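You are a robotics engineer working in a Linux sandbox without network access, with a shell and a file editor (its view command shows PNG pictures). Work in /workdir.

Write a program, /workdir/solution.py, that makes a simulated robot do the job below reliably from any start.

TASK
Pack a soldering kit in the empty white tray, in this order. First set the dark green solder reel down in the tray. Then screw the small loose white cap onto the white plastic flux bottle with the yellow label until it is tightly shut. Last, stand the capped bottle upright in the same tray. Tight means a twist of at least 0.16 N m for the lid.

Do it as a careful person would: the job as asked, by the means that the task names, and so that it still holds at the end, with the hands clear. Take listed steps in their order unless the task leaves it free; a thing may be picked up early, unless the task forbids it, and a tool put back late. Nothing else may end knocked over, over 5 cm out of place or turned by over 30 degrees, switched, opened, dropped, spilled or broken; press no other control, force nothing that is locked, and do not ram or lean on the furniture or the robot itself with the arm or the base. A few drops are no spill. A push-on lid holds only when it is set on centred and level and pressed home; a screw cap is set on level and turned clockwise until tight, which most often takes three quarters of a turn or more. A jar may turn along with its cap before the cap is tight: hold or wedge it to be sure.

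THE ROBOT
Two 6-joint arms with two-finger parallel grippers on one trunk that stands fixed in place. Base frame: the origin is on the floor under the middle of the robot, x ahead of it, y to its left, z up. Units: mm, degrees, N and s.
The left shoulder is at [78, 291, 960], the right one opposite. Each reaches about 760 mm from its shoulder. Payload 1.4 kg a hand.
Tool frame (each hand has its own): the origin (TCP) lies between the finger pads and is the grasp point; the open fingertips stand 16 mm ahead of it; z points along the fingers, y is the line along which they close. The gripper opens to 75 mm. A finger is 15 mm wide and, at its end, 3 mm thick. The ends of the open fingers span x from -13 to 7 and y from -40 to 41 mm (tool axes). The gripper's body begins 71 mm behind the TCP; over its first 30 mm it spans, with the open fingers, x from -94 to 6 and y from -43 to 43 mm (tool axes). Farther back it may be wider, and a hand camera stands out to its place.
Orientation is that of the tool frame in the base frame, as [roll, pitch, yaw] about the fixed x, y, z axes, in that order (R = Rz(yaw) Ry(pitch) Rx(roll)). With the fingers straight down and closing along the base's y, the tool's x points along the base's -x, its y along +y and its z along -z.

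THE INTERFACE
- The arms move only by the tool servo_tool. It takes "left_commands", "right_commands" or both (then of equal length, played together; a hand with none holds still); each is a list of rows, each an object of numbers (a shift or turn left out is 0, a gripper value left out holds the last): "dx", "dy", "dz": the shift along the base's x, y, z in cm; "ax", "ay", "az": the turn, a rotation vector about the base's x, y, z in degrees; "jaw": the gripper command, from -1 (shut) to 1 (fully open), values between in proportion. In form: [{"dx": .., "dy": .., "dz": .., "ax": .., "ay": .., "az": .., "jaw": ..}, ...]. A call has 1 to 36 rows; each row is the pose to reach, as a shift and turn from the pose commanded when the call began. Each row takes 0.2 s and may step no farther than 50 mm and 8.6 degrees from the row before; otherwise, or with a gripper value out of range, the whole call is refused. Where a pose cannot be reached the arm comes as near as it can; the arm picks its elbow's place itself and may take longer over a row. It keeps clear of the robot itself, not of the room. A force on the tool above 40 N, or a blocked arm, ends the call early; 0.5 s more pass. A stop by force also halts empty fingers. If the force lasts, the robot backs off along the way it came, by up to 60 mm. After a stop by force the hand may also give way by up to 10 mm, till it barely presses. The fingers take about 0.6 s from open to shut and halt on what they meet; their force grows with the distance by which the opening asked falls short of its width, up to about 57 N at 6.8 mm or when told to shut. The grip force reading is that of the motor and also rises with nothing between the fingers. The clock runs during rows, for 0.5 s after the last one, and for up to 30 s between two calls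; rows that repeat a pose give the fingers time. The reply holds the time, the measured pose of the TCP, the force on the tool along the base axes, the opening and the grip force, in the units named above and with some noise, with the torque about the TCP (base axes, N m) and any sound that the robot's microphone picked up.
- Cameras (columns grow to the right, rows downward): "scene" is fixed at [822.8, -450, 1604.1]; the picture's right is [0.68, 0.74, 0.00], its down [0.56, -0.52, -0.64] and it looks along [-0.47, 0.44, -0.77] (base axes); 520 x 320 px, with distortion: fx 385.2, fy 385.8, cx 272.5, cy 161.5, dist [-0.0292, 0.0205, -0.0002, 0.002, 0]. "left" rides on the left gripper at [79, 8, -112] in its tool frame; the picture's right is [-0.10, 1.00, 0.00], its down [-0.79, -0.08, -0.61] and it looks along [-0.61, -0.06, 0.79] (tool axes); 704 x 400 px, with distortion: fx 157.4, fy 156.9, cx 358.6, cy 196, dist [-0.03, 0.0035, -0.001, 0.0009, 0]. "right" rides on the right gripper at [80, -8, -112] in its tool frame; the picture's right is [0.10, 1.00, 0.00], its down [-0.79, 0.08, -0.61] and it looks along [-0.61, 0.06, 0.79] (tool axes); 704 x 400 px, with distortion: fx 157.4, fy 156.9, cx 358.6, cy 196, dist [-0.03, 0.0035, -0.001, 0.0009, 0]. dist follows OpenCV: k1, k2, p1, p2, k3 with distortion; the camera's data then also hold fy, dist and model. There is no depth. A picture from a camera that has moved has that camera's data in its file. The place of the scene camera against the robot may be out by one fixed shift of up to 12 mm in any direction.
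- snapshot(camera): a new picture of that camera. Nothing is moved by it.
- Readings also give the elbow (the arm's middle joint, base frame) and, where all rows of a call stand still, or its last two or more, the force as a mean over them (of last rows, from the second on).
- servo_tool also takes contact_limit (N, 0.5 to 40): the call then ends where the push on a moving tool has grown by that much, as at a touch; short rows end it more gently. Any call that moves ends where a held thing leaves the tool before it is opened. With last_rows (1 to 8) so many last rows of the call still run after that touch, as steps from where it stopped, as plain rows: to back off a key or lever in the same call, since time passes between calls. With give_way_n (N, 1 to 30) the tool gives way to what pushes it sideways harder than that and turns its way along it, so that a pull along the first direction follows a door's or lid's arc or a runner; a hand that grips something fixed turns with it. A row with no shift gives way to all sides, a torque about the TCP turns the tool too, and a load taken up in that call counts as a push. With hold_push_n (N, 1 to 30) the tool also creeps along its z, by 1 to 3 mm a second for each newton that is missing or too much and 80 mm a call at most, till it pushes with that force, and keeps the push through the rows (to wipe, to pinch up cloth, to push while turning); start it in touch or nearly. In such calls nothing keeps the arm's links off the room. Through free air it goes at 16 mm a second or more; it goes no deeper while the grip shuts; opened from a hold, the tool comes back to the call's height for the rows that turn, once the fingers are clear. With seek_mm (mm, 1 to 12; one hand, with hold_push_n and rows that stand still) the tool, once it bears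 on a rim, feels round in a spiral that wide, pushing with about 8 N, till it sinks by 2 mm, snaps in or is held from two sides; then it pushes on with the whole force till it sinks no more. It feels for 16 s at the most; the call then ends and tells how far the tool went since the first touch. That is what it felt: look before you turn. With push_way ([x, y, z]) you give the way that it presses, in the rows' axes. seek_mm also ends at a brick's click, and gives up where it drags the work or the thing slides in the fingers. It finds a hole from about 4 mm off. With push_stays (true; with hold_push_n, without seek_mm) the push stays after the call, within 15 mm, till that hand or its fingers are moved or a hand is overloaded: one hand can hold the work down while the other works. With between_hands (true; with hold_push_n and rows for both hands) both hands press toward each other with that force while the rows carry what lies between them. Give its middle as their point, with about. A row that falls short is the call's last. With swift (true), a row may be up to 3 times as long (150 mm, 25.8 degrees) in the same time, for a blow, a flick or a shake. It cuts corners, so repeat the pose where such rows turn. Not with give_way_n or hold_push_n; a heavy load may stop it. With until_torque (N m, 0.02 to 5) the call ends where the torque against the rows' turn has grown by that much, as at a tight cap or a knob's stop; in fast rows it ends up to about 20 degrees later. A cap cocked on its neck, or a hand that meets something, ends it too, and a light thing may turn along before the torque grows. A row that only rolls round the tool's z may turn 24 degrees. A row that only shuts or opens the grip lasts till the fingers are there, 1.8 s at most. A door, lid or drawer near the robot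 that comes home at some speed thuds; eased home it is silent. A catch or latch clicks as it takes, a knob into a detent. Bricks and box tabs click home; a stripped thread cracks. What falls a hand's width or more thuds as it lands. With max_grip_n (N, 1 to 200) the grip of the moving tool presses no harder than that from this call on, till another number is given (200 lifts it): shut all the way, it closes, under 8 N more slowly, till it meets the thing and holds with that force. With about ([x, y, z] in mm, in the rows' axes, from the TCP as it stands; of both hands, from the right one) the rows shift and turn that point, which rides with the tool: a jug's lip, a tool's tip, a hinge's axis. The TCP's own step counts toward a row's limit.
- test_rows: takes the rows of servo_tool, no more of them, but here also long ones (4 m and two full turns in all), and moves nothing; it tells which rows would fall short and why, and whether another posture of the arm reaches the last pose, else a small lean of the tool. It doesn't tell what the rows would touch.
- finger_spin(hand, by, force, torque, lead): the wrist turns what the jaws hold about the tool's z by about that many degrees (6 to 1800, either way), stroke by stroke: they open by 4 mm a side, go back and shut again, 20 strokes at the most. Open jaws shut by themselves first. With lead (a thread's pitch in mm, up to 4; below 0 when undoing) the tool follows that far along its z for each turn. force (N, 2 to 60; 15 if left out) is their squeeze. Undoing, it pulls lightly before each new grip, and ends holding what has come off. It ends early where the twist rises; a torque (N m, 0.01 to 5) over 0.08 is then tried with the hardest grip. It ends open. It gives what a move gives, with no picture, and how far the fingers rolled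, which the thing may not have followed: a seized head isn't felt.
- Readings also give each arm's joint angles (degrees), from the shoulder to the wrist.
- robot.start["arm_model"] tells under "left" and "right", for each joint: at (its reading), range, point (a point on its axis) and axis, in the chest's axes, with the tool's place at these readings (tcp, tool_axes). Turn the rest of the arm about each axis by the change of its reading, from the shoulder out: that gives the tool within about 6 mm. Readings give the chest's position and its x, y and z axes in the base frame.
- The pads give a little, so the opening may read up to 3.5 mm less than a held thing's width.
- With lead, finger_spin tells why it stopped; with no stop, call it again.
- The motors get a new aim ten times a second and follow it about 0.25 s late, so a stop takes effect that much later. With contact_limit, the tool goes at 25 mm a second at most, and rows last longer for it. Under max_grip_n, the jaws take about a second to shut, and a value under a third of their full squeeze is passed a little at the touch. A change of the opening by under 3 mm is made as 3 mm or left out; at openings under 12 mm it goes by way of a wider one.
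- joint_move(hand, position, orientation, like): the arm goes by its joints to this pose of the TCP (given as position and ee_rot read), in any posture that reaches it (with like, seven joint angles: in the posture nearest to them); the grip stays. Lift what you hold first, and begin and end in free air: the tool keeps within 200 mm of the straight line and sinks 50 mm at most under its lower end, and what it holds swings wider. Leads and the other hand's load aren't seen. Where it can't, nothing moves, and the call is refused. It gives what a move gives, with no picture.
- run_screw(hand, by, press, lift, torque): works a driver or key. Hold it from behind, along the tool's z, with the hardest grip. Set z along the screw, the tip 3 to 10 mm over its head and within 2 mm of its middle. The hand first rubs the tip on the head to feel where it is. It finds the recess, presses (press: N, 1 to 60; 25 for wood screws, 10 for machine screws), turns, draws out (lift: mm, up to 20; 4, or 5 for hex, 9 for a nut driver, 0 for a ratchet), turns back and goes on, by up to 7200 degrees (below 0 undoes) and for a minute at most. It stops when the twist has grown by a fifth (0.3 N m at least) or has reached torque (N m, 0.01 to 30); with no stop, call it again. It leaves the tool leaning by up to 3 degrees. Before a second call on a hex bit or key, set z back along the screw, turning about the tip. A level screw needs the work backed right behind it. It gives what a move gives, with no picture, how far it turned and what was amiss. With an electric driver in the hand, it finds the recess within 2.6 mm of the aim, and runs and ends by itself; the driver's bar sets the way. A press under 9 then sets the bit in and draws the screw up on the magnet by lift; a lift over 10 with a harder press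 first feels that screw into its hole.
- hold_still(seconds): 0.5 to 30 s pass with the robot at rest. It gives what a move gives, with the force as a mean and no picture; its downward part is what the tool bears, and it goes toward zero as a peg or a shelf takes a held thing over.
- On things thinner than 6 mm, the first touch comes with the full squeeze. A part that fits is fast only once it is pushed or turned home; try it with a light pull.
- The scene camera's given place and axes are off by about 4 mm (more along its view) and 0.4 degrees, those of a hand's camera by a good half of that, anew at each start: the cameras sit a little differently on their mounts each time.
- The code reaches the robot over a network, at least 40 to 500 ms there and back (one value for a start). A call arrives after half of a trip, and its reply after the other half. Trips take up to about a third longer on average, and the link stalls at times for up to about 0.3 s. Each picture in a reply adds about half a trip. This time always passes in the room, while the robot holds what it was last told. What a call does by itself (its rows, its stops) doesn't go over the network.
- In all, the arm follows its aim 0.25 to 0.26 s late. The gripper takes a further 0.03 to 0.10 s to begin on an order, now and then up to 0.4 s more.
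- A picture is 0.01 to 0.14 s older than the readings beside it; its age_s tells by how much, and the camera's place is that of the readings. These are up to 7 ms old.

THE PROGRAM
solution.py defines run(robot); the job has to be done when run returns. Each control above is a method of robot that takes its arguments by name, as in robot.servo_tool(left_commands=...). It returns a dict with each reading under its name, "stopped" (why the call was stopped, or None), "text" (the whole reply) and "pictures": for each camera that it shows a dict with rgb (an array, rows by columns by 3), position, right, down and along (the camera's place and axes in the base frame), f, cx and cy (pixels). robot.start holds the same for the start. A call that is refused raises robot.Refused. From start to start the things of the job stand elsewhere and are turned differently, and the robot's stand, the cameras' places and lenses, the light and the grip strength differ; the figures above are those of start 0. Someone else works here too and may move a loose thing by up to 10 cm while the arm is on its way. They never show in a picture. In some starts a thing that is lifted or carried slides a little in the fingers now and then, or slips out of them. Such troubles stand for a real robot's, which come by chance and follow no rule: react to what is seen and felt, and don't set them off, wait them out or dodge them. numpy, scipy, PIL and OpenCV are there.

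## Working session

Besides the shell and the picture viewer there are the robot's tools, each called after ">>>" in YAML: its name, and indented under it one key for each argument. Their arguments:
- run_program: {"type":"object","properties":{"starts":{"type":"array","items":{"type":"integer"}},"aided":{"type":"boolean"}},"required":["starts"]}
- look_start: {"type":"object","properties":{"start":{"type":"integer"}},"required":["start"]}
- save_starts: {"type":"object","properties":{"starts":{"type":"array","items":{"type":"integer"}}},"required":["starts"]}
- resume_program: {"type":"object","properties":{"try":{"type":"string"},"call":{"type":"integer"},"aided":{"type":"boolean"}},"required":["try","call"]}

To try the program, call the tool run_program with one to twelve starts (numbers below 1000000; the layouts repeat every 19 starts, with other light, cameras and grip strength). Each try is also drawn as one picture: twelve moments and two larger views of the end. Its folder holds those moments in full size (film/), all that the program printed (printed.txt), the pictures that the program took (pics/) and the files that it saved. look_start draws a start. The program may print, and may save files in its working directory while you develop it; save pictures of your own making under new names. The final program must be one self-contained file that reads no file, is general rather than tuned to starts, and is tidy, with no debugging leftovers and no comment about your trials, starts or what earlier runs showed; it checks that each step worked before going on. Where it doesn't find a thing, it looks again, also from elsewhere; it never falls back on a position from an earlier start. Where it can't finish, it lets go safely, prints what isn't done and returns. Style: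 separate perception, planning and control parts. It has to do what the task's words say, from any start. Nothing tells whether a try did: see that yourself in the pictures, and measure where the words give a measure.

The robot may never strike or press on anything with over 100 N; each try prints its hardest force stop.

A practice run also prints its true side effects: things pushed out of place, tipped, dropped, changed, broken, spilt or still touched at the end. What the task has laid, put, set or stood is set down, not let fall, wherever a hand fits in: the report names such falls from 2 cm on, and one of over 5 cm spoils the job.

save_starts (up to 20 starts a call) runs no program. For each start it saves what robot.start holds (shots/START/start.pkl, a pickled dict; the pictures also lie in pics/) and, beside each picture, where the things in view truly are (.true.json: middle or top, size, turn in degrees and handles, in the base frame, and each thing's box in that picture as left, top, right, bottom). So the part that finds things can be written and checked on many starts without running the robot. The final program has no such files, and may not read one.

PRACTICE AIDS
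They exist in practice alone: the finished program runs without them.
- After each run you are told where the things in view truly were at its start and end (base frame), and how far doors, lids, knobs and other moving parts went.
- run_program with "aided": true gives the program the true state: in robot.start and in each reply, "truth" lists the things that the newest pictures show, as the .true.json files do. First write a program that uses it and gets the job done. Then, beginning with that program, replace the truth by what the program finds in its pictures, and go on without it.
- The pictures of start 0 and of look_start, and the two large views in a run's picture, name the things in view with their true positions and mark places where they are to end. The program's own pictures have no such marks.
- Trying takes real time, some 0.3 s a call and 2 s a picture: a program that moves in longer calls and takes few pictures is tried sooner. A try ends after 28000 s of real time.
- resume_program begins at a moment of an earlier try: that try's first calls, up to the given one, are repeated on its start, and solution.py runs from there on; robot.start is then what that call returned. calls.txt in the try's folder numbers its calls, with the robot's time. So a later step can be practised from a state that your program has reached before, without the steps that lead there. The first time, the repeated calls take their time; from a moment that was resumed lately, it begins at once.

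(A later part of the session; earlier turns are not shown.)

```bash
cd /workdir && wc -l src/*.py && cat src/p0_head.py src/p1_perception.py
```

```text
  148 src/p0_head.py
  443 src/p1_perception.py
  377 src/p2_model.py
  266 src/p3_planning.py
  125 src/p4_control.py
  458 src/p5_task.py
 1817 total
"""Packs a soldering kit: reel into the tray, cap onto the flux bottle, bottle into the tray.

Lengths are in mm, angles in degrees, forces in N, all in the robot's base frame.
"""
from contextlib import suppress
from copy import copy
from dataclasses import dataclass, field
from itertools import combinations, islice, product

import cv2
import numpy as np
from scipy.ndimage import maximum_filter
from scipy.spatial import cKDTree
from scipy.spatial.transform import Rotation

# ======================================================================================
# The workplace and the parts of the kit
# ======================================================================================

BENCH_Z = 750.0
WORK_X = (270.0, 780.0)  # the part of the bench that the arms can serve
WORK_Y = (-600.0, 460.0)
EQUIPMENT_X, EQUIPMENT_Z = 620.0, 1000.0  # other equipment stands beyond this x, up to this height
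BEAM_X, BEAM_Z = 130.0, 940.0  # the robot's shoulder beam reaches up to this x and height

TRAY_HALF = np.array([80.0, 110.0])
TRAY_WALL = TRAY_FLOOR = 4.0
TRAY_TAPER = 3.0  # by how much its foot stands in from its rim

# Round shapes, as (radius, height over the foot).
REEL_FOOT, REEL_COIL, REEL_TOP = ((32.0, 0.0), (32.0, 4.0)), ((26.0, 4.0), (26.0, 40.0)), ((32.0, 40.0), (32.0, 44.0))
CAP_SHAPE = ((14.0, 0.0), (14.0, 15.0), (13.4, 16.0))
BOTTLE_BODY = ((25.0, 0.0), (28.0, 5.0), (28.0, 78.5), (26.9, 84.0), (12.4, 106.0))
BOTTLE_COLLAR = ((14.4, 108.4), (14.4, 112.2))
BOTTLE_NECK = ((11.0, 112.2), (11.0, 128.0))
BOTTLE_MOUTH = (9.7, 128.0)
BOTTLE_LABEL = ((28.0, 9.8), (28.0, 49.0))
CAP_SEAT = 117.0  # height of the cap's foot on the bottle, midway along the thread

JAW_OPEN = 75.0
FINGER_AHEAD = 16.0  # how far the fingertips stand ahead of the TCP
UP, LEVEL = np.array([0.0, 0.0, 1.0]), np.array([1.0, 1.0, 0.0])


@dataclass(frozen=True)
class Kind:
    """A thing of the kit. Its place is always that of the middle of its foot."""
    name: str
    radius: float
    height: float
    grips: tuple = ()  # (tilt of the hand, height of the TCP over the foot), best first
    weight: float = 0.0
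    squeeze: float = 60.0


TRAY = Kind("tray", float(np.hypot(*TRAY_HALF)), 30.0)
REEL = Kind("reel", 32.0, 44.0, ((45, 26), (30, 26), (55, 28), (10, 26)), 2.5)
CAP = Kind("cap", 14.0, 16.0, ((0, FINGER_AHEAD), (25, 20), (45, 20)), 0.0, 40.0)
BOTTLE = Kind("bottle", 28.0, 128.0, ((55, 65), (45, 69), (35, 72)), 0.4)
CAPPED = Kind("capped bottle", 28.0, CAP_SEAT + CAP.height, BOTTLE.grips, BOTTLE.weight)


class Setback(Exception):
    """A step has not worked out and has to be begun anew."""


def turn(vector):
    """Rotation matrix (or matrices) of a rotation vector."""
    return Rotation.from_rotvec(vector, degrees=True).as_matrix()


def turn_vector(matrix):
    return Rotation.from_matrix(matrix).as_rotvec(degrees=True)


def unit(vectors):
    vectors = np.asarray(vectors, float)
    return vectors / np.maximum(np.linalg.norm(vectors, axis=-1, keepdims=True), 1e-9)


def level_distance(a, b):
    return float(np.hypot(a[0] - b[0], a[1] - b[1]))


def heading(vector):
    return float(np.degrees(np.arctan2(vector[1], vector[0])))


def rings(profile, count=48):
    """Points on the circles (radius, height) of a round thing that stands on the origin."""
    angles = np.arange(count) * 2 * np.pi / count
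    return np.vstack([np.c_[r * np.cos(angles), r * np.sin(angles), np.full(count, z)] for r, z in profile])


def box(xs, ys, zs):
    return np.array(list(product(xs, ys, zs)), float).reshape(-1, 3)


@dataclass
class Pose:
    at: np.ndarray
    axes: np.ndarray = field(default_factory=lambda: np.eye(3))

    def outward(self, points):
        """Points given in this frame, in the parent frame."""
        return np.asarray(points, float) @ self.axes.T + self.at

    def inward(self, points):
        return (np.asarray(points, float) - self.at) @ self.axes

    def __mul__(self, other):
        return Pose(self.outward(other.at), self.axes @ other.axes)

    def inverse(self):
        return Pose(-self.at @ self.axes, self.axes.T)

    def shifted(self, shift):
        return Pose(self.at + shift, self.axes)

    def turned(self, vector, about):
        rotation = turn(vector)
        return Pose(about + rotation @ (self.at - about), rotation @ self.axes)


def frame(at, axes):
    """The pose with this origin whose x, y and z axes are, up to rounding, the given ones."""
    return Pose(np.array(at, float), Rotation.from_matrix(np.transpose(axes)).as_matrix())


def hand_parts(opening):
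    """The gripper as convex bodies, by their corners in the tool's frame."""
    parts = [box((-94, 7), (-45, 45), (-60, -101)), box((-74, -14), (-30, 30), (-101, -180))]
    for side in (-1, 1):
        pad = side * opening / 2
        tip = box((-4, 7), (pad, pad + 3 * side), (FINGER_AHEAD,))
        knee = box((-45, 7), (pad, pad + 19 * side), (-32,))
        root = box((-94, 7), (pad, pad + 30 * side), (-52, -68))
        parts += [np.vstack([tip, knee]), np.vstack([knee, root])]
    return parts


def body(kind):
    """Points on the hull of a round thing, in its own frame."""
    if kind in (BOTTLE, CAPPED):
        return rings(BOTTLE_BODY + ((CAP.radius, kind.height),), 16)
    return rings(((kind.radius, 0.0), (kind.radius, kind.height)), 16)


# ======================================================================================
# Perception
# ======================================================================================


class View:
    """A picture with the lens and the pose of its camera."""

    def __init__(self, picture):
        self.rgb = np.ascontiguousarray(picture["rgb"], np.uint8)
        self.pose = frame(picture["position"], [picture["right"], picture["down"], picture["along"]])
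        self.focal = np.array([picture["f"], picture.get("fy", picture["f"])], float)
        self.centre = np.array([picture["cx"], picture["cy"]], float)
        self.lens = np.array(picture.get("dist", np.zeros(5)), float)
        self.clear = np.zeros(self.rgb.shape[:2], np.uint8)
        self.clear[2:-2, 2:-2] = 1
        self.colour = self._balanced_colour()

    def _balanced_colour(self):
        """Brightness, greenness and yellowness of each pixel, with the bench's colour cast taken out."""
        rgb = self.rgb.astype(np.float32)
        grid = bench_grid(12.0, BENCH_Z)
        bench = self.sample(rgb, self.project(grid))[self.sees(grid)]
        bench = bench[(bench.min(1) > 20) & (bench.max(1) < 245)]
        if len(bench) > 100:
            rgb = rgb / np.median(bench / bench.mean(1, keepdims=True), axis=0).astype(np.float32)
        return rgb @ np.float32([[1 / 3, -0.5, 0.5], [1 / 3, 1.0, 0.5], [1 / 3, -0.5, -1.0]])

    def project(self, points):
        local = self.pose.inward(points)
        depth = np.maximum(local[..., 2], 1.0)
        x, y = np.clip(local[..., 0] / depth, -4, 4), np.clip(local[..., 1] / depth, -4, 4)
        k1, k2, p1, p2, k3 = self.lens
        r2 = x * x + y * y
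        gain = 1 + r2 * (k1 + r2 * (k2 + r2 * k3))
        bent = np.stack([x * gain + 2 * p1 * x * y + p2 * (r2 + 2 * x * x),
                         y * gain + 2 * p2 * x * y + p1 * (r2 + 2 * y * y)], -1)
        return bent * self.focal + self.centre

    @staticmethod
    def sample(image, pixels, interpolation=cv2.INTER_LINEAR):
        flat = np.clip(pixels, -9, 9999).astype(np.float32).reshape(-1, 2)
        count = len(flat)
        flat = np.vstack([flat, np.zeros((1000 - count % 1000, 2), np.float32)]).reshape(-1, 1000, 2)
        values = cv2.remap(image, flat, None, interpolation)
        return values.reshape(-1, *image.shape[2:])[:count].reshape(pixels.shape[:-1] + image.shape[2:])

    def sees(self, points):
        ahead = unit(self.pose.inward(points))[..., 2] > 0.3
        return ahead & (self.sample(self.clear, self.project(points), cv2.INTER_NEAREST) > 0)

    def colour_at(self, points):
        return self.sample(self.colour, self.project(points))

    def without(self, bodies):
        """The same view, less what lies behind the convex bodies around these sets of points."""
        view = copy(self)
        view.clear = self.clear.copy()
        for points in bodies:
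            points = points[self.pose.inward(points)[:, 2] > 5.0]
            if len(points) > 2:
                hull = cv2.convexHull(np.int32(np.round(self.project(points))))
                cv2.fillConvexPoly(view.clear, hull, 0)
                cv2.polylines(view.clear, [hull], True, 0, 3)
        return view


def bench_grid(step, height):
    xs, ys = np.meshgrid(np.arange(*WORK_X, step), np.arange(*WORK_Y, step), indexing="ij")
    return np.stack([xs, ys, np.full(xs.shape, height)], -1)


# ---- The camera's true orientation, from the level and plumb edges of the room -------


def straight_edges(view):
    """The ends of the picture's straight edges as rays in the camera's frame, and their lengths in pixels."""
    zoom, border = 1.5, np.array([30, 15])
    lens = np.array([[view.focal[0], 0, view.centre[0]], [0, view.focal[1], view.centre[1]], [0, 0, 1]])
    ideal = lens.copy()
    ideal[:2, 2] += border
    ideal[:2] *= zoom
    size = tuple(int(v) for v in (np.array(view.rgb.shape[1::-1]) + 2 * border) * zoom)
    maps = cv2.initUndistortRectifyMap(lens, view.lens, None, ideal, size, cv2.CV_32FC1)
    grey = np.uint8(255 * (cv2.cvtColor(view.rgb, cv2.COLOR_RGB2GRAY) / 255) ** 0.6)
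    straight = cv2.remap(grey, *maps, cv2.INTER_CUBIC, borderMode=cv2.BORDER_REPLICATE)
    clear = cv2.remap(cv2.erode(view.clear, np.ones((5, 5), np.uint8)), *maps, cv2.INTER_NEAREST)
    found = cv2.createLineSegmentDetector(cv2.LSD_REFINE_STD, 0.6).detect(straight)[0]
    ends = np.zeros((0, 2, 2)) if found is None else found.reshape(-1, 2, 2)
    lengths = np.linalg.norm(ends[:, 0] - ends[:, 1], axis=1) / zoom
    keep = lengths > 12
    for share in (0.1, 0.5, 0.9):
        keep &= view.sample(clear, ends[:, 0] * share + ends[:, 1] * (1 - share), cv2.INTER_NEAREST) > 0
    rays = np.concatenate([ends[keep], np.ones((keep.sum(), 2, 1))], -1) @ np.linalg.inv(ideal).T
    return rays, lengths[keep]


def room_turn(view, span):
    """The turn, within span, that makes the camera see the room's edges along the base's axes.

    Returns its rotation vector and covariance, or None if the picture shows too few such edges.
    """
    rays, lengths = straight_edges(view)
    if len(rays) < 12:
        return None

    def misses(vectors):
        """For each edge and axis, by how many pixels the edge's ends miss that direction."""
        directions = turn(vectors) @ view.pose.axes
        lines = np.cross(rays.mean(1)[:, None], directions[..., None, :, :])
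        across = np.einsum("...nkj,nj->...nk", lines, rays[:, 0])
        return view.focal[0] * across / np.linalg.norm(lines[..., :2], axis=-1)

    steps = np.linspace(-span, span, 2 * int(np.ceil(span / 2)) + 1)
    trials = box(steps, steps, steps)
    slant = np.degrees(np.abs(misses(trials)).min(-1) / (lengths / 2))
    best = None
    for vector in trials[np.argsort(-np.exp(-(slant / 1.5) ** 2) @ lengths)[:4]]:
        for tolerance in (1.5, 1.0, 0.7, 0.5, 0.3, 0.3, 0.2, 0.2):
            table = misses(vector + np.vstack([np.zeros(3), 0.01 * np.eye(3)]))
            table = table[:, np.arange(len(rays)), np.abs(table[0]).argmin(1)]
            miss, slope = table[0], (table[1:] - table[0]).T / 0.01
            noise = np.hypot(0.12, np.radians(tolerance) * lengths / 2)
            weight = (noise * (1 + (miss / noise) ** 2)) ** -2
            spread = np.linalg.inv(slope.T @ (slope * weight[:, None]) + np.eye(3) / 25)
            vector = vector - spread @ slope.T @ (weight * miss)
        support = np.exp(-(miss / noise / 1.5) ** 2) @ lengths
        if best is None or support > best[0]:
            best = support, vector, spread
    support, vector, spread = best
    if support < 700 or np.abs(vector).max() > span + 2:
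        return None
    return vector, spread


# ---- Outlines of the things, and fitting them to a picture ---------------------------


def silhouette(view, points, behind=()):
    """Points and tangents along the outline of a convex body, less what other convex bodies cover."""
    pixels = view.project(points)
    order = cv2.convexHull(np.float32(pixels), returnPoints=False)[:, 0]
    order = np.append(order, order[0])
    run = np.append(0, np.cumsum(np.linalg.norm(np.diff(pixels[order], axis=0), axis=1)))
    stations = np.linspace(0, run[-1], int(np.clip(run[-1] / 2, 24, 160)), endpoint=False)
    side = np.clip(np.searchsorted(run, stations, "right") - 1, 0, len(order) - 2)
    share = (stations - run[side]) / np.maximum(run[side + 1] - run[side], 1e-9)
    along = points[order[side + 1]] - points[order[side]]
    return uncovered(view, (points[order[side]] + share[:, None] * along, unit(along)), behind)


def circle(view, pose, radius, height):
    scale = np.linalg.norm(np.diff(view.project(pose.outward([[0, 0, height], [radius, 0, height]])), axis=0))
    local = rings([(radius, height)], int(np.clip(3 * scale, 24, 96)))
    return pose.outward(local), unit(np.cross(UP, local)) @ pose.axes.T


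def uncovered(view, edge, bodies):
    points, tangents = edge
    keep = np.ones(len(points), bool)
    for body in bodies:
        hull = cv2.convexHull(np.float32(view.project(body)))
        keep &= np.array([cv2.pointPolygonTest(hull, pixel, True) < -1.0 for pixel in view.project(points).tolist()], bool)
    return points[keep], tangents[keep]


def facing(view, pose, edge, sign=1):
    """The part of a circle on a round thing that faces the camera, or with sign -1 faces away."""
    points, tangents = edge
    keep = sign * np.sum(np.cross(tangents, pose.axes[:, 2]) * unit(view.pose.at - points), 1) > 0.08
    return points[keep], tangents[keep]


def tray_edges(view, pose):
    rim, foot = (box(*np.outer(TRAY_HALF - inset, (-1, 1)), (z,)) for inset, z in ((0.0, TRAY.height), (TRAY_TAPER, 0.0)))
    points, tangents = silhouette(view, pose.outward(np.vstack([rim, foot])))
    keep = (np.max(TRAY_HALF - np.abs(pose.inward(points)[:, :2]), axis=1) > 18) & (np.abs(tangents[:, 2]) < 0.1)
    return [(points[keep], tangents[keep])]


def reel_edges(view, pose):
    foot, coil, top = (pose.outward(rings(part)) for part in (REEL_FOOT, REEL_COIL, REEL_TOP))
    return [silhouette(view, top), silhouette(view, coil, (top,)), silhouette(view, foot, (top, coil))]


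def cap_edges(view, pose):
    return [silhouette(view, pose.outward(rings(CAP_SHAPE))), facing(view, pose, circle(view, pose, *CAP_SHAPE[1]))]


def label_edges(view, pose):
    points, tangents = silhouette(view, pose.outward(rings(BOTTLE_LABEL)))
    sides = np.abs(tangents @ pose.axes[:, 2]) > 0.9
    return [(points[sides], tangents[sides])] + [facing(view, pose, circle(view, pose, *edge)) for edge in BOTTLE_LABEL]


def flask_edges(view, pose, top):
    """The bottle's body with its label, under the round shape top."""
    flask, collar, top = (pose.outward(rings(part)) for part in (BOTTLE_BODY, BOTTLE_COLLAR, top))
    label = [uncovered(view, facing(view, pose, circle(view, pose, *edge)), (top, collar)) for edge in BOTTLE_LABEL]
    return [silhouette(view, flask, (top, collar)), silhouette(view, top, (collar,))] + label


def bottle_edges(view, pose):
    return flask_edges(view, pose, BOTTLE_NECK) + [facing(view, pose, circle(view, pose, *BOTTLE_MOUTH))]


def capped_edges(view, pose):
    return flask_edges(view, pose, np.add(CAP_SHAPE, (0.0, CAP_SEAT)))


@dataclass
class Sighting:
    """A thing as one picture shows it. The pose is that of the middle of its foot."""
    pose: Pose
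    spread: np.ndarray  # covariance of its place
    support: float  # share of the visible outline that lies on edges of the picture
    visible: float  # share of the outline that is in sight

    @property
    def convincing(self):
        return self.support > 0.7 and self.visible > 0.45

    @property
    def proof(self):
        return self.support * self.visible


def edge_profiles(view, edges_of, pose, reach, turns):
    """Edge strength across each visible point of the outline, and how those points move with the pose."""
    points, tangents = (np.vstack(part) for part in zip(*edges_of(view, pose)))
    seen = view.sees(points)
    points, tangents = points[seen], tangents[seen]
    pixels = view.project(points)
    along = unit(view.project(points + 0.5 * tangents) - pixels)
    normals = np.c_[-along[:, 1], along[:, 0]]
    offsets = np.arange(-reach - 0.5, reach + 0.51, 0.25)
    lines = pixels[:, None] + offsets[:, None] * normals[:, None]
    colours = np.mean([view.sample(view.colour, lines + side * along[:, None], cv2.INTER_CUBIC)
                       for side in (-0.7, 0.0, 0.7)], axis=0)
    strength = np.linalg.norm((colours[:, 4:] - colours[:, :-4]) * [1.0, 1.5, 0.7], axis=-1)
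    motions = list(np.eye(3)) + [np.radians(np.cross(axis, points - pose.at)) for axis in turns]
    slopes = np.stack([np.sum((view.project(points + 0.1 * m) - pixels) * normals, 1) / 0.1 for m in motions], 1)
    return strength, offsets[2:-2], slopes, seen.mean() if len(seen) else 0.0


def fit_outline(view, edges_of, pose, doubt, height_doubt, turns=()):
    """Moves a thing, from a guess good to about doubt, till its outline lies on the picture's edges.

    Its height is trusted to height_doubt. It may also turn about the axes in turns.
    """
    guess = pose.at
    turns = np.reshape(turns, (-1, 3))

    def moved(step):
        return Pose(pose.at + step[:3], turn(step[3:] @ turns) @ pose.axes)

    ray = unit(pose.at - view.pose.at)
    scale = view.focal[0] / max(view.pose.inward(pose.at)[2], 40.0)
    reach = float(np.ceil(np.clip(1.5 * (doubt + height_doubt / 2) * scale, 3, 16)))
    strength, offsets, slopes, visible = edge_profiles(view, edges_of, pose, reach, turns)
    if len(strength) < 12:
        return None
    across = np.linspace(-doubt, doubt, 2 * int(np.clip(doubt * scale * 1.5, 3, 8)) + 1)
    deep = np.linspace(-2, 2, 7) * height_doubt / max(abs(ray[2]), 0.4)
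    sideways = unit(np.cross(ray, [0.3, 0.9, 0.1]))
    trials = np.array(list(product(across, across, deep, *[(-3.0, 0.0, 3.0)] * len(turns))))
    trials[:, :3] = trials[:, :3] @ np.array([sideways, np.cross(ray, sideways), ray])
    index = np.clip(np.rint((trials @ slopes.T - offsets[0]) / 0.25).astype(int), 0, len(offsets) - 1)
    pose = moved(trials[np.sqrt(strength)[np.arange(len(strength)), index].sum(1).argmax()])

    for reach, tolerance in ((2.5, 1.0), (1.5, 0.6), (1.5, 0.4), (1.5, 0.4)):
        strength, offsets, slopes, visible = edge_profiles(view, edges_of, pose, reach, turns)
        if len(strength) < 12:
            return None
        peak = strength.argmax(1)
        inner = np.clip(peak, 1, len(offsets) - 2)
        before, top, after = (strength[np.arange(len(peak)), inner + k] for k in (-1, 0, 1))
        shift = offsets[inner] + 0.125 * np.clip((before - after) / np.minimum(before - 2 * top + after, -1e-6), -2, 2)
        trust = (peak == inner) * np.clip((top - 2.0) / 6.0, 0, 1)
        prior = np.diag([0.2 / doubt ** 2] * 2 + [0.5 / height_doubt ** 2] + [1e-2] * len(turns))
        pull = prior[:, :3] @ (guess - pose.at)
        step = np.zeros(slopes.shape[1])
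        for _ in range(5):
            weight = trust / (1 + ((shift - slopes @ step) / tolerance) ** 2)
            normal = slopes.T @ (slopes * weight[:, None])
            step = np.linalg.solve(normal + prior, slopes.T @ (weight * shift) + pull)
        pose = moved(step)
    support = np.mean((trust > 0.3) & (np.abs(shift - slopes @ step) < 0.7))
    spread = np.linalg.inv(normal / max(weight.sum(), 1.0) + 1e-6 * np.eye(len(step)))[:3, :3] * (0.15 / max(support, 0.1) ** 2) ** 2
    return Sighting(pose, spread, float(support), float(visible))


# ---- Finding the things on the bench -------------------------------------------------


def peaks(score, grid, floor, count=4):
    """The best places of a score over the bench, best first."""
    rows, columns = np.nonzero((score == maximum_filter(score, 9)) & (score > floor))
    return [(rows[k], columns[k], np.append(grid[rows[k], columns[k], :2], BENCH_Z))
            for k in np.argsort(-score[rows, columns])[:count]]


class TopView:
    """A picture laid out flat, as it would be if all that it shows lay at one height."""

    def __init__(self, view, height, step):
        self.grid = bench_grid(step, height)
        self.seen = np.float32(view.sees(self.grid))
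        self.bright, self.green, self.yellow = np.moveaxis(view.colour_at(self.grid), -1, 0)
        self.step = step

    def offsets(self, reach):
        line = np.arange(-int(reach / self.step), int(reach / self.step) + 1) * self.step
        return np.meshgrid(line, line, indexing="ij")

    def mean(self, layer, window, least=0.5):
        """Mean of a layer over a window around each place; nan where too little of it is in sight."""
        window = np.float32(window / window.sum())
        total, seen = (cv2.filter2D(np.float32(image), -1, window, borderType=cv2.BORDER_CONSTANT)
                       for image in (layer * self.seen, self.seen))
        return np.where(seen > least, total / np.maximum(seen, least), np.nan)


def tray_guesses(view):
    """An evenly bright rectangle with darker bench along its sides."""
    top = TopView(view, BENCH_Z + TRAY.height / 2, 5.0)
    light = np.log(top.bright + 20) - 3 * (np.abs(top.yellow) + np.abs(top.green)) / (top.bright + 20)
    x, y = top.offsets(170)
    yaws, scores = np.arange(0, 180, 6), []
    for yaw in yaws:
        local = np.stack([x, y], -1) @ turn(yaw * UP)[:2, :2]
        outside = np.max(np.abs(local) - TRAY_HALF, axis=-1)
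        border = (outside > 5) & (outside < 25)
        scores.append(top.mean(light, outside < -5) - top.mean(np.minimum(light, np.log(140)), border, 0.35))
    scores = np.nan_to_num(scores)
    return [Pose(at, turn(yaws[scores[:, i, j].argmax()] * UP)) for i, j, at in peaks(scores.max(0), top.grid, 0.2, 5)]


def reel_guesses(view):
    """A green ring around a white label."""
    top = TopView(view, BENCH_Z + REEL.height, 3.0)
    radius = np.hypot(*top.offsets(40))
    rim = (radius > 21) & (radius < 29)
    green = top.mean(np.clip(top.green / (top.bright + 15), -0.1, 0.18), rim)
    label = top.mean(np.log(top.bright + 10), radius < 11) - top.mean(np.log(top.bright + 10), rim)
    return [Pose(at) for _, _, at in peaks(np.nan_to_num(np.maximum(green, 0) * np.clip(label, 0, 1.2)), top.grid, 0.015, 8)]


def cap_guesses(view):
    """A small colourless disc that is brighter than what lies around it."""
    top = TopView(view, BENCH_Z + CAP.height, 2.5)
    x, y = top.offsets(24)
    radius = np.hypot(x, y)
    light = np.log(top.bright + 20)
    tint = (np.abs(top.yellow) + np.abs(top.green)) / (top.bright + 20)
    around = [top.mean(light, (radius > 17) & (radius < 23) & (x * dx + y * dy > 0.7 * radius), 0.3)
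              for dx, dy in rings([(1, 0)], 8)[:, :2]]
    around = np.sort(np.nan_to_num(around, nan=9.0), axis=0)[:6].mean(0)
    score = top.mean(light - 2 * tint, radius < 11, 0.7) - around
    return [Pose(at) for _, _, at in peaks(np.nan_to_num(score), top.grid, 0.1, 8)]


def bottle_guesses(view):
    """A yellow band with a colourless, light body over it."""
    grid = bench_grid(6.0, BENCH_Z)
    toward = unit((view.pose.at - grid) * LEVEL)
    wall = np.stack([grid + BOTTLE.radius * toward @ turn(angle * UP) for angle in (-50, -20, 20, 50)])

    def band(heights):
        points = np.concatenate([wall + height * UP for height in heights])
        bright, green, yellow = np.moveaxis(view.colour_at(points), -1, 0)
        seen = view.sees(points)
        tint = np.clip((yellow - np.abs(green - yellow / 3)) / (bright + 15), 0, 0.5)
        return [(layer * seen).sum(0) / np.maximum(seen.sum(0), len(points) / 2) for layer in (tint, bright)]

    (label, label_bright), (body, body_bright) = band((14, 25, 36)), band((54, 66, 78))
    score = (label - body) * np.clip(body_bright / (label_bright + 1), 0, 1)
    return [Pose(at) for _, _, at in peaks(score, grid, 0.12)]


def front_edge(views):
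    """An x from which on there is surely bench, by where it shows darker than the floor; None if it doesn't."""
    falls = []
    for view in views:
        top = TopView(view, BENCH_Z, 4.0)
        light = np.where(top.seen > 0, np.log(top.bright + 20), np.nan)[:, np.abs(top.grid[0, :, 1]) < 300]
        falls.append(np.mean(np.nan_to_num(light[:-4] - light[4:]) > 0.3, axis=1))
    profile = np.convolve(np.mean(falls, axis=0), np.full(3, 1 / 3), "same")
    return WORK_X[0] + 4.0 * (profile.argmax() + 2) + 10.0 if profile.max() > 0.2 else None


EDGES = {TRAY: tray_edges, REEL: reel_edges, CAP: cap_edges, BOTTLE: bottle_edges, CAPPED: capped_edges}
GUESSES = {TRAY: tray_guesses, REEL: reel_guesses, CAP: cap_guesses, BOTTLE: bottle_guesses, CAPPED: bottle_guesses}
SUPPORT = {TRAY: 0.7, REEL: 0.45, CAP: 0.72, BOTTLE: 0.55, CAPPED: 0.5}


WHITE = {TRAY: box(np.linspace(-72, 72, 7), np.linspace(-102, 102, 9), (TRAY.height,)),
         CAP: rings([(4.0, CAP.height), (9.0, CAP.height)], 8)}


def is_white(view, points):
    bright, green, yellow = view.colour_at(points)[view.sees(points)].T
    return np.sum((bright < 60) | (np.abs(green) + np.abs(yellow) > 0.2 * (bright + 20))) <= 0.1 * len(bright)


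def has_reel_top(view, pose):
    """Whether there is an evenly green ring around a light label."""
    ring, label = (pose.outward(rings([(radius, REEL.height) for radius in radii], 24)) for radii in ((25, 28), (3, 8)))
    ring, label = (view.colour_at(points)[view.sees(points)] + [15, 0, 0] for points in (ring, label))
    if len(ring) < 12 or len(label) < 6:
        return False
    shades = np.c_[np.log(ring[:, 0]), ring[:, 1:] / ring[:, :1]]
    usual = np.median(shades, axis=0)
    even = np.mean(np.all(np.abs(shades - usual) < [0.25, 0.1, 0.1], axis=1))
    return even > 0.65 and usual[1] > 0.03 and np.log(label[:, 0].mean()) > usual[0] + 0.55


def sight(view, kind, pose, doubt, height_doubt, turns=()):
    """The thing as the view shows it near a pose; None if it isn't there."""
    sighting = fit_outline(view, EDGES[kind], pose, doubt, height_doubt, [UP] if kind is TRAY else turns)
    if sighting is None or sighting.support < SUPPORT[kind] or sighting.visible < 0.35:
        return None
    return sighting if kind not in WHITE or is_white(view, sighting.pose.outward(WHITE[kind])) else None


def sight_label(view, pose, doubt, height_doubt):
    """The bottle near a pose by its yellow label alone, which stands out against any clutter; None if it isn't there."""
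    view = copy(view)
    view.colour = np.maximum(view.colour, 0.0) * np.float32([0.0, 0.0, 1.0])
    sighting = fit_outline(view, label_edges, pose, doubt, height_doubt)
    return sighting if sighting and sighting.support > 0.6 and sighting.visible > 0.5 else None


def search(view, kind, height_doubt, near=None):
    """All that the view shows of this kind, the likeliest first. Near a pose, it is found by its outline alone."""
    guesses = [guess for guess in GUESSES[kind](view) if kind.radius * view.focal[0] > 4 * np.linalg.norm(guess.at - view.pose.at)]
    found = [sight(view, kind, guess, 10.0 if kind is TRAY else 6.0, height_doubt) for guess in guesses]
    found = [(each.proof - 0.03 * rank, each) for rank, each in enumerate(found) if each and each.visible > 0.7
             and (kind is not REEL or each.convincing or has_reel_top(view, each.pose))]
    if near and not found:
        around = [sight(view, kind, near.shifted(shift), 7.0, height_doubt) for shift in rings([(14.0, 0.0)], 6)]
        found = [(each.proof, each) for each in around if each and each.convincing]
    return [each for _, each in sorted(found, key=lambda pair: -pair[0])]
```

```bash
cd /workdir && cat src/p2_model.py
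```

```text
# ======================================================================================
# Where the arms, the cameras and the things truly are
# ======================================================================================

JOINTS = [0, 1, 3, 4, 5, 6]  # the readings list a seventh joint that doesn't move
LEAST_BEND = 38.0  # of the elbow; a straighter arm is unsteady


def read_pose(reply, side):
    axes = Rotation.from_euler("xyz", reply[f"{side}_ee_rot"], degrees=True).as_matrix()
    return Pose(np.array(reply[f"{side}_position"], float), axes)


def hand_pose(at, azimuth, tilt):
    """Fingers closing level, tilted from straight down toward an azimuth."""
    return Pose(np.array(at, float), turn(azimuth * UP) @ turn([0, -tilt, 0]) @ np.diag([-1.0, 1.0, -1.0]))


class Kinematics:
    def __init__(self, start, side):
        model = start["arm_model"][side]
        chest = frame(start["chest position"], start["chest axes"])
        self.home = np.array(model["at"], float)[JOINTS]
        self.limits = np.array(model["range"], float)[JOINTS].T
        self.points = chest.outward(np.array(model["point"])[JOINTS])
        self.axes = unit(np.array(model["axis"])[JOINTS]) @ chest.axes.T
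        self.tool = chest * frame(model["tcp"], model["tool_axes"])

    @property
    def base(self):
        return self.points[0]

    def shifted(self, shift):
        other = copy(self)
        other.points, other.tool = self.points + shift, self.tool.shifted(shift)
        return other

    def skeleton(self, joints):
        """The tool's pose, and a point and the direction of each joint's axis."""
        link, points, axes = Pose(np.zeros(3)), [], []
        for rotation, point, axis in zip(turn(self.axes * (joints - self.home)[:, None]), self.points, self.axes):
            points.append(link.outward(point))
            axes.append(link.axes @ axis)
            link = link * Pose(point - rotation @ point, rotation)
        return link * self.tool, np.array(points), np.array(axes)

    def chain(self, joints):
        """The tool's pose, and the Jacobian of its place and orientation."""
        tool, points, axes = self.skeleton(joints)
        return tool, np.hstack([np.radians(np.cross(axes, tool.at - points)), axes]).T

    def forward(self, joints):
        return self.skeleton(joints)[0]

    def inverse(self, pose, seed=None):
        """The joint angles for a pose, ignoring their limits; None if it is out of reach."""
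        joints = np.array([heading(pose.at - self.base), 40.0, 85.0, 30.0, 90.0, 0.0] if seed is None else seed, float)
        for _ in range(20):
            tool, jacobian = self.chain(joints)
            error = np.r_[pose.at - tool.at, turn_vector(pose.axes @ tool.axes.T)]
            if np.abs(error).max() < 0.01:
                return joints
            step = np.linalg.solve(jacobian.T @ jacobian + 1e-3 * np.eye(6), jacobian.T @ error)
            joints += step * min(1.0, 25.0 / np.abs(step).max())
            joints[2] = max(joints[2], 18.0)  # keeps the elbow up
        return None

    def slack(self, joints):
        """How far the joint nearest to its limit is from it."""
        return float(min(np.min([joints - self.limits[0], self.limits[1] - joints]), joints[2] - LEAST_BEND))


class Estimator:
    """One Kalman filter for named groups of unknowns. Slopes are given as a dict by those names."""

    def __init__(self):
        self.state, self.spread, self.slots = np.zeros(0), np.zeros((0, 0)), {}

    def __getitem__(self, name):
        return self.state[self.slots[name]]

    def reset(self, name, value, spread):
        """Starts a group afresh, unrelated to all others."""
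        if name not in self.slots:
            self.slots[name] = slice(len(self.state), len(self.state) + len(value))
            self.state, self.spread = np.append(self.state, value), np.pad(self.spread, (0, len(value)))
        slot = self.slots[name]
        self.spread[slot, :] = self.spread[:, slot] = 0.0
        self.state[slot], self.spread[slot, slot] = value, spread

    def loosen(self, name, errors):
        self.spread[self.slots[name], self.slots[name]] += np.diag(np.square(errors))

    def _rows(self, slopes):
        return sum(np.atleast_2d(block) @ np.eye(len(self.state))[self.slots[name]] for name, block in slopes.items())

    def doubt(self, slopes):
        rows = self._rows(slopes)
        return np.sqrt(np.diag(rows @ self.spread @ rows.T))

    def update(self, error, slopes, noise):
        """Takes in a measurement, unless it is far off what is known. Returns whether it did."""
        error, rows = np.atleast_1d(error), self._rows(slopes)
        total = np.linalg.inv(rows @ self.spread @ rows.T + noise)
        if error @ total @ error > 25:
            return False
        gain = self.spread @ rows.T @ total
        self.state = self.state + gain @ error
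        self.spread = self.spread - gain @ rows @ self.spread
        return True


class SceneCamera:
    """The fixed camera. Unknown are the errors of its given place and orientation."""
    name, load = "scene", None

    def __init__(self, estimator):
        self.estimator, self.given = estimator, None
        estimator.reset(self.name, np.zeros(6), np.diag([7.0] * 3 + [0.4] * 3) ** 2)

    def read_camera(self, pose):
        self.given = pose

    def camera(self):
        """The camera's true pose, and the slopes of its place and orientation by the unknowns."""
        errors = self.estimator[self.name]
        return Pose(self.given.at + errors[:3], turn(errors[3:]) @ self.given.axes), np.eye(6)


class ArmModel:
    """An arm with its camera. Unknown are the offsets of its joint readings, its camera's mount and its base.

    The offsets turn the hand by degrees, yet leave it within millimetres of its reading where it rests.
    """

    def __init__(self, start, side, estimator):
        self.name, self.estimator = side, estimator
        self.nominal = Kinematics(start, side)
        self.given_mount = read_pose(start, side).inverse() * View(start["pictures"][side]).pose
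        self.load = None
        self.read(start)
        rest = self.nominal.inverse(hand_pose([300.0, np.copysign(290.0, self.nominal.base[1]), 1000.0], 0.0, 0.0))
        errors = np.diag([0.5, 0.4, 0.4, 2.0, 2.0, 2.5] + [1.5] * 3 + [2.0] * 3)
        errors[9:, :6] = -self.nominal.chain(rest)[1][:3] @ errors[:6, :6]
        estimator.reset(side, np.zeros(12), errors @ errors.T)

    def read(self, reply):
        self.joints = np.array(reply[f"{self.name}_joint angles"], float)[JOINTS]
        finer = self.nominal.inverse(read_pose(reply, self.name), self.joints)  # the pose is read more finely
        if finer is not None and np.abs(finer - self.joints).max() < 2.0:
            self.joints = finer
        self.opening = reply[f"{self.name}_grip_width"]
        self.twist = reply[f"{self.name}_moment"][2]
        self.reply = reply

    def read_camera(self, _):
        """The offsets change a little with posture and load, and so from picture to picture."""
        self.estimator.loosen(self.name, [0.06] * 6 + [0.0] * 3 + [0.3] * 3)

    @property
    def offsets(self):
        return self.estimator[self.name][:6]

    @property
    def mount(self):
        return self.given_mount.shifted(self.estimator[self.name][6:9])

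    @property
    def kinematics(self):
        return self.nominal.shifted(self.estimator[self.name][9:])

    @property
    def true_joints(self):
        return self.joints + self.offsets

    @property
    def pose(self):
        return self.kinematics.forward(self.true_joints)

    def camera(self):
        """The camera's true pose, and the slopes of its place and orientation by the unknowns."""
        tool, jacobian = self.kinematics.chain(self.true_joints)
        camera = tool * self.mount
        place = jacobian[:3] + np.radians(np.cross(jacobian[3:].T, camera.at - tool.at)).T
        return camera, np.block([[place, tool.axes, np.eye(3)], [jacobian[3:], np.zeros((3, 6))]])

    def learn_from_grip(self, aside):
        """Takes in how far aside in the tool's frame a thing was seen that lies midway between the fingers."""
        self.estimator.update(-aside, {self.name: np.eye(12)[7]}, 0.3 ** 2)

    def learn_from_touch(self, height):
        """Takes in that the fingertips, pointing down, rest on something of a known height."""
        tool, jacobian = self.kinematics.chain(self.true_joints)
        self.estimator.update(height + FINGER_AHEAD - tool.at[2], {self.name: np.r_[jacobian[2], np.zeros(3), UP]}, 1.0)

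    def heading_to(self, at):
        return heading(at - self.nominal.base)

    def reaches(self, pose, slack):
        joints = self.kinematics.inverse(pose)
        return joints is not None and self.nominal.slack(joints - self.offsets) > slack


def walls_between(tray, a, b):
    """The corners of those walls of the tray that have one of two points on either side."""
    if tray is None:
        return []
    corners, ends = box(*np.outer(TRAY_HALF, (-1, 1)), (0.0, TRAY.height)), tray.inward([a, b])
    return [tray.outward(corners[side * corners[:, axis] > 0]) for axis, side in product((0, 1), (-1, 1))
            if np.prod(side * ends[:, axis] - TRAY_HALF[axis]) < 0]


class Tracker:
    """Keeps the places of the things up to date, and calibrates the cameras by them and by the room's edges."""

    def __init__(self, robot, arms, estimator):
        self.robot, self.arms, self.estimator = robot, arms, estimator
        self.scene = SceneCamera(estimator)
        self.kinds = [BOTTLE, REEL, CAP, TRAY]
        self.places = {}
        self.proofs = {}  # how well each thing has been seen where it is taken to be
        self.overviews, self.edge = [], None

    def in_tray(self, at):
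        return TRAY in self.places and bool(np.all(np.abs(self.places[TRAY].inward(at)[:2]) < TRAY_HALF))

    def floor(self, at):
        return BENCH_Z + TRAY_FLOOR * self.in_tray(at)

    def note(self, kind, at=None, proof=1.0):
        """Records that a thing now stands at about this place, or else that its place is not known."""
        self.places.pop(kind, None)
        if at is not None:
            self.places[kind], self.proofs[kind] = Pose(np.append(at[:2], self.floor(at))), proof
            self.estimator.reset(kind, at[:2], 300.0 ** 2 * np.eye(2))

    def exchange(self, old, new):
        """For the bottle, when it has gained or lost its cap."""
        self.kinds = [new, REEL] + [CAP] * (new is BOTTLE) + [TRAY]
        place = self.places.pop(old, None)
        self.note(new, place and place.at)

    def doubt(self, eye):
        """Standard errors of a camera's place and orientation."""
        return self.estimator.doubt({eye.name: eye.camera()[1]})

    def view(self, eye, picture=None):
        """A new picture from a hand or from the scene camera, with the camera's true pose."""
        view = View(picture or self.robot.snapshot(camera=eye.name)["pictures"][eye.name])
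        eye.read_camera(view.pose)
        view.pose, slopes = eye.camera()
        view = view.without(arm.pose.outward(part) for arm in self.arms for part in hand_parts(arm.opening))
        found = room_turn(view, min(9.0, 1.0 + 3 * self.doubt(eye)[3:].max()))
        if found and self.estimator.update(found[0], {eye.name: slopes[3:]}, 4 * found[1] + 0.2 ** 2 * np.eye(3)):
            view.pose = Pose(eye.camera()[0].at, turn(found[0]) @ view.pose.axes)
        return view

    def _unobstructed(self, view, kind):
        """The view without the things that may cover this one."""
        others = [(other, place) for other, place in self.places.items() if other not in (kind, TRAY)]
        others += [(arm.load.kind, arm.pose * arm.load.pose) for arm in self.arms if arm.load]
        walls = []
        if kind in self.places and kind is not TRAY:
            at = self.places[kind].at
            others = [(other, place) for other, place in others if place.at[2] > BENCH_Z + 10
                      or level_distance(view.pose.at, place.at) < level_distance(view.pose.at, at)]
            walls = walls_between(self.places.get(TRAY), view.pose.at, at)
        return view.without([place.outward(body(other)) for other, place in others] + walls)

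    def _sight(self, view, kind, eye):
        """A thing as the view shows it: where it was, or not far from there, or else more clearly than there."""
        view, known, doubt = self._unobstructed(view, kind), self.places.get(kind), self.doubt(eye)[:3]
        sighting = known and sight(view, kind, known, 5 + 1.5 * doubt[:2].max(), 1.5 + doubt[2])
        proof = max(self.proofs[kind], sighting.proof if sighting else 0.0) if known else 0.0
        if not sighting or proof < 0.62:
            for each in search(view, kind, 2 + doubt[2], known):
                if kind is CAP and self.in_tray(each.pose.at):  # the tray's corners look like it
                    continue
                if each.proof > proof + 0.05 or not sighting and level_distance(each.pose.at, known.at) < 140:
                    return each
        return sighting

    def _learn(self, kind, eye, sighting, ray):
        """Takes in where a thing's foot was seen from the camera. Returns whether that can be so."""
        floor = BENCH_Z if kind is TRAY else self.floor(sighting.pose.at)
        noise = (8 if kind is TRAY else 2) * sighting.spread + np.eye(3) * (1.0 + (0.005 * np.linalg.norm(ray)) ** 2)

        def update():
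            camera, slopes = eye.camera()
            error = np.append(self.estimator[kind], floor) - camera.at - ray
            return self.estimator.update(error, {eye.name: slopes[:3], kind: -np.eye(3)[:, :2]}, noise)

        if kind not in self.places or not update():
            astray = abs(sighting.pose.at[2] - floor) > 4 * np.hypot(np.sqrt(noise[2, 2]), self.doubt(eye)[2])
            if kind is TRAY:  # from close by, its rim is easily taken for its foot
                partial = sighting.visible < 0.7 or np.linalg.norm(ray) < 2 * TRAY.radius
            else:
                partial = (sighting.visible < 0.7 or np.linalg.norm(ray) < 150.0) and not sighting.convincing
            if astray or partial:
                return False
            self.note(kind, sighting.pose.at, 0.0)
            update()
        axes = sighting.pose.axes if sighting.convincing else self.places[kind].axes
        self.places[kind] = Pose(np.append(self.estimator[kind], floor), axes)
        self.proofs[kind] = max(self.proofs[kind], sighting.proof)
        return True

    def update_load(self, view, arm):
        """Finds how a thing lies in the hand: as it did, or else slid down, or else tipped too. Returns whether it shows."""
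        load, tool = arm.load, view.pose * arm.mount.inverse()
        expected = tool * load.pose
        view = view.without(walls_between(self.places.get(TRAY), view.pose.at, expected.at))
        sighting = sight(view, load.kind, expected, 3.0, 0.1 if load.kind is CAP else 1.0)
        if load.kind is not CAP or not sighting or np.linalg.norm(sighting.pose.at - expected.at) > 3.0:
            for turns in ((), [tool.axes[:, 1]]):
                slid = [sight(view, load.kind, expected.shifted(-drop * UP), 4.0, 3.0, turns)
                        for drop in np.arange(0.0, min(load.kind.height, 45.0), 8.0)]
                slid = max(filter(None, slid), key=lambda each: each.support, default=None)
                if slid and slid.support > max(sighting.support + 0.1 if sighting else 0.0, 0.6):
                    sighting = slid
        if sighting is None:
            return False
        load.pose = tool.inverse() * sighting.pose
        if load.kind is CAP:
            before = arm.mount
            arm.learn_from_grip(load.pose.at[1])
            load.pose = arm.mount * before.inverse() * load.pose
        return True

    @staticmethod
    def load_rests_at(arm, height):
        """Corrects the load's distance from the camera, now that a touch has told the height of its foot."""
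        foot = arm.pose.outward(arm.load.pose.at)
        ray = foot + arm.load.kind.height / 2 * UP - arm.camera()[0].at
        arm.load.pose = Pose(arm.pose.inward(foot + ray * (height - foot[2]) / ray[2]), arm.load.pose.axes)

    def cap_miss(self, arm):
        """The way from the cap that rests on the bottle's rim to the neck's middle; None if that doesn't show.

        The light bottle leans under the cap.
        """
        view = self.view(arm)
        if not self.update_load(view, arm):
            return None
        cap = view.pose * arm.mount.inverse() * arm.load.pose
        view = view.without([cap.outward(body(CAP))])
        bottle = sight(view, BOTTLE, Pose(cap.at - BOTTLE.height * UP), 5.0, 0.05, np.eye(3)[:2])
        return bottle and (bottle.pose.outward(BOTTLE.height * UP) - cap.at) * LEVEL

    def look(self, eye=None, kinds=None):
        """Takes a picture, with the scene camera if no arm is given, and learns from it. Returns the kinds seen."""
        eye = eye or self.scene
        return self.study(self.view(eye), eye, kinds)

    def overlook(self, eye, picture=None):
        """Learns from a picture that shows much of the bench, and so also where the bench begins."""
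        self.overviews.append(self.view(eye, picture))
        self.study(self.overviews[-1], eye)
        self.edge = front_edge(self.overviews)

    def study(self, view, eye, kinds=None):
        seen = {}
        load = [eye.load.kind] if eye.load and self.update_load(view, eye) else []
        for kind in kinds or self.kinds:
            if not any(arm.load and arm.load.kind is kind for arm in self.arms):
                view.pose = Pose(eye.camera()[0].at, view.pose.axes)
                sighting = self._sight(view, kind, eye)
                if sighting and self._learn(kind, eye, sighting, sighting.pose.at - view.pose.at):
                    seen[kind] = view.pose.inward(sighting.pose.at + kind.height * UP), sighting.spread
        for kind, place in self.places.items():
            at = np.append(self.estimator[kind], place.at[2])
            if kind in seen and kind is not TRAY and eye is not self.scene:
                top, noise = seen[kind]
                leeway = np.diag([4.0, 4.0, 2.0])  # up close, the picture knows better than the arm's model
                at += leeway @ np.linalg.solve(leeway + noise, eye.camera()[0].outward(top) - kind.height * UP - at)
            self.places[kind] = Pose(np.append(at[:2], place.at[2]), place.axes)
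        return load + list(seen)
```

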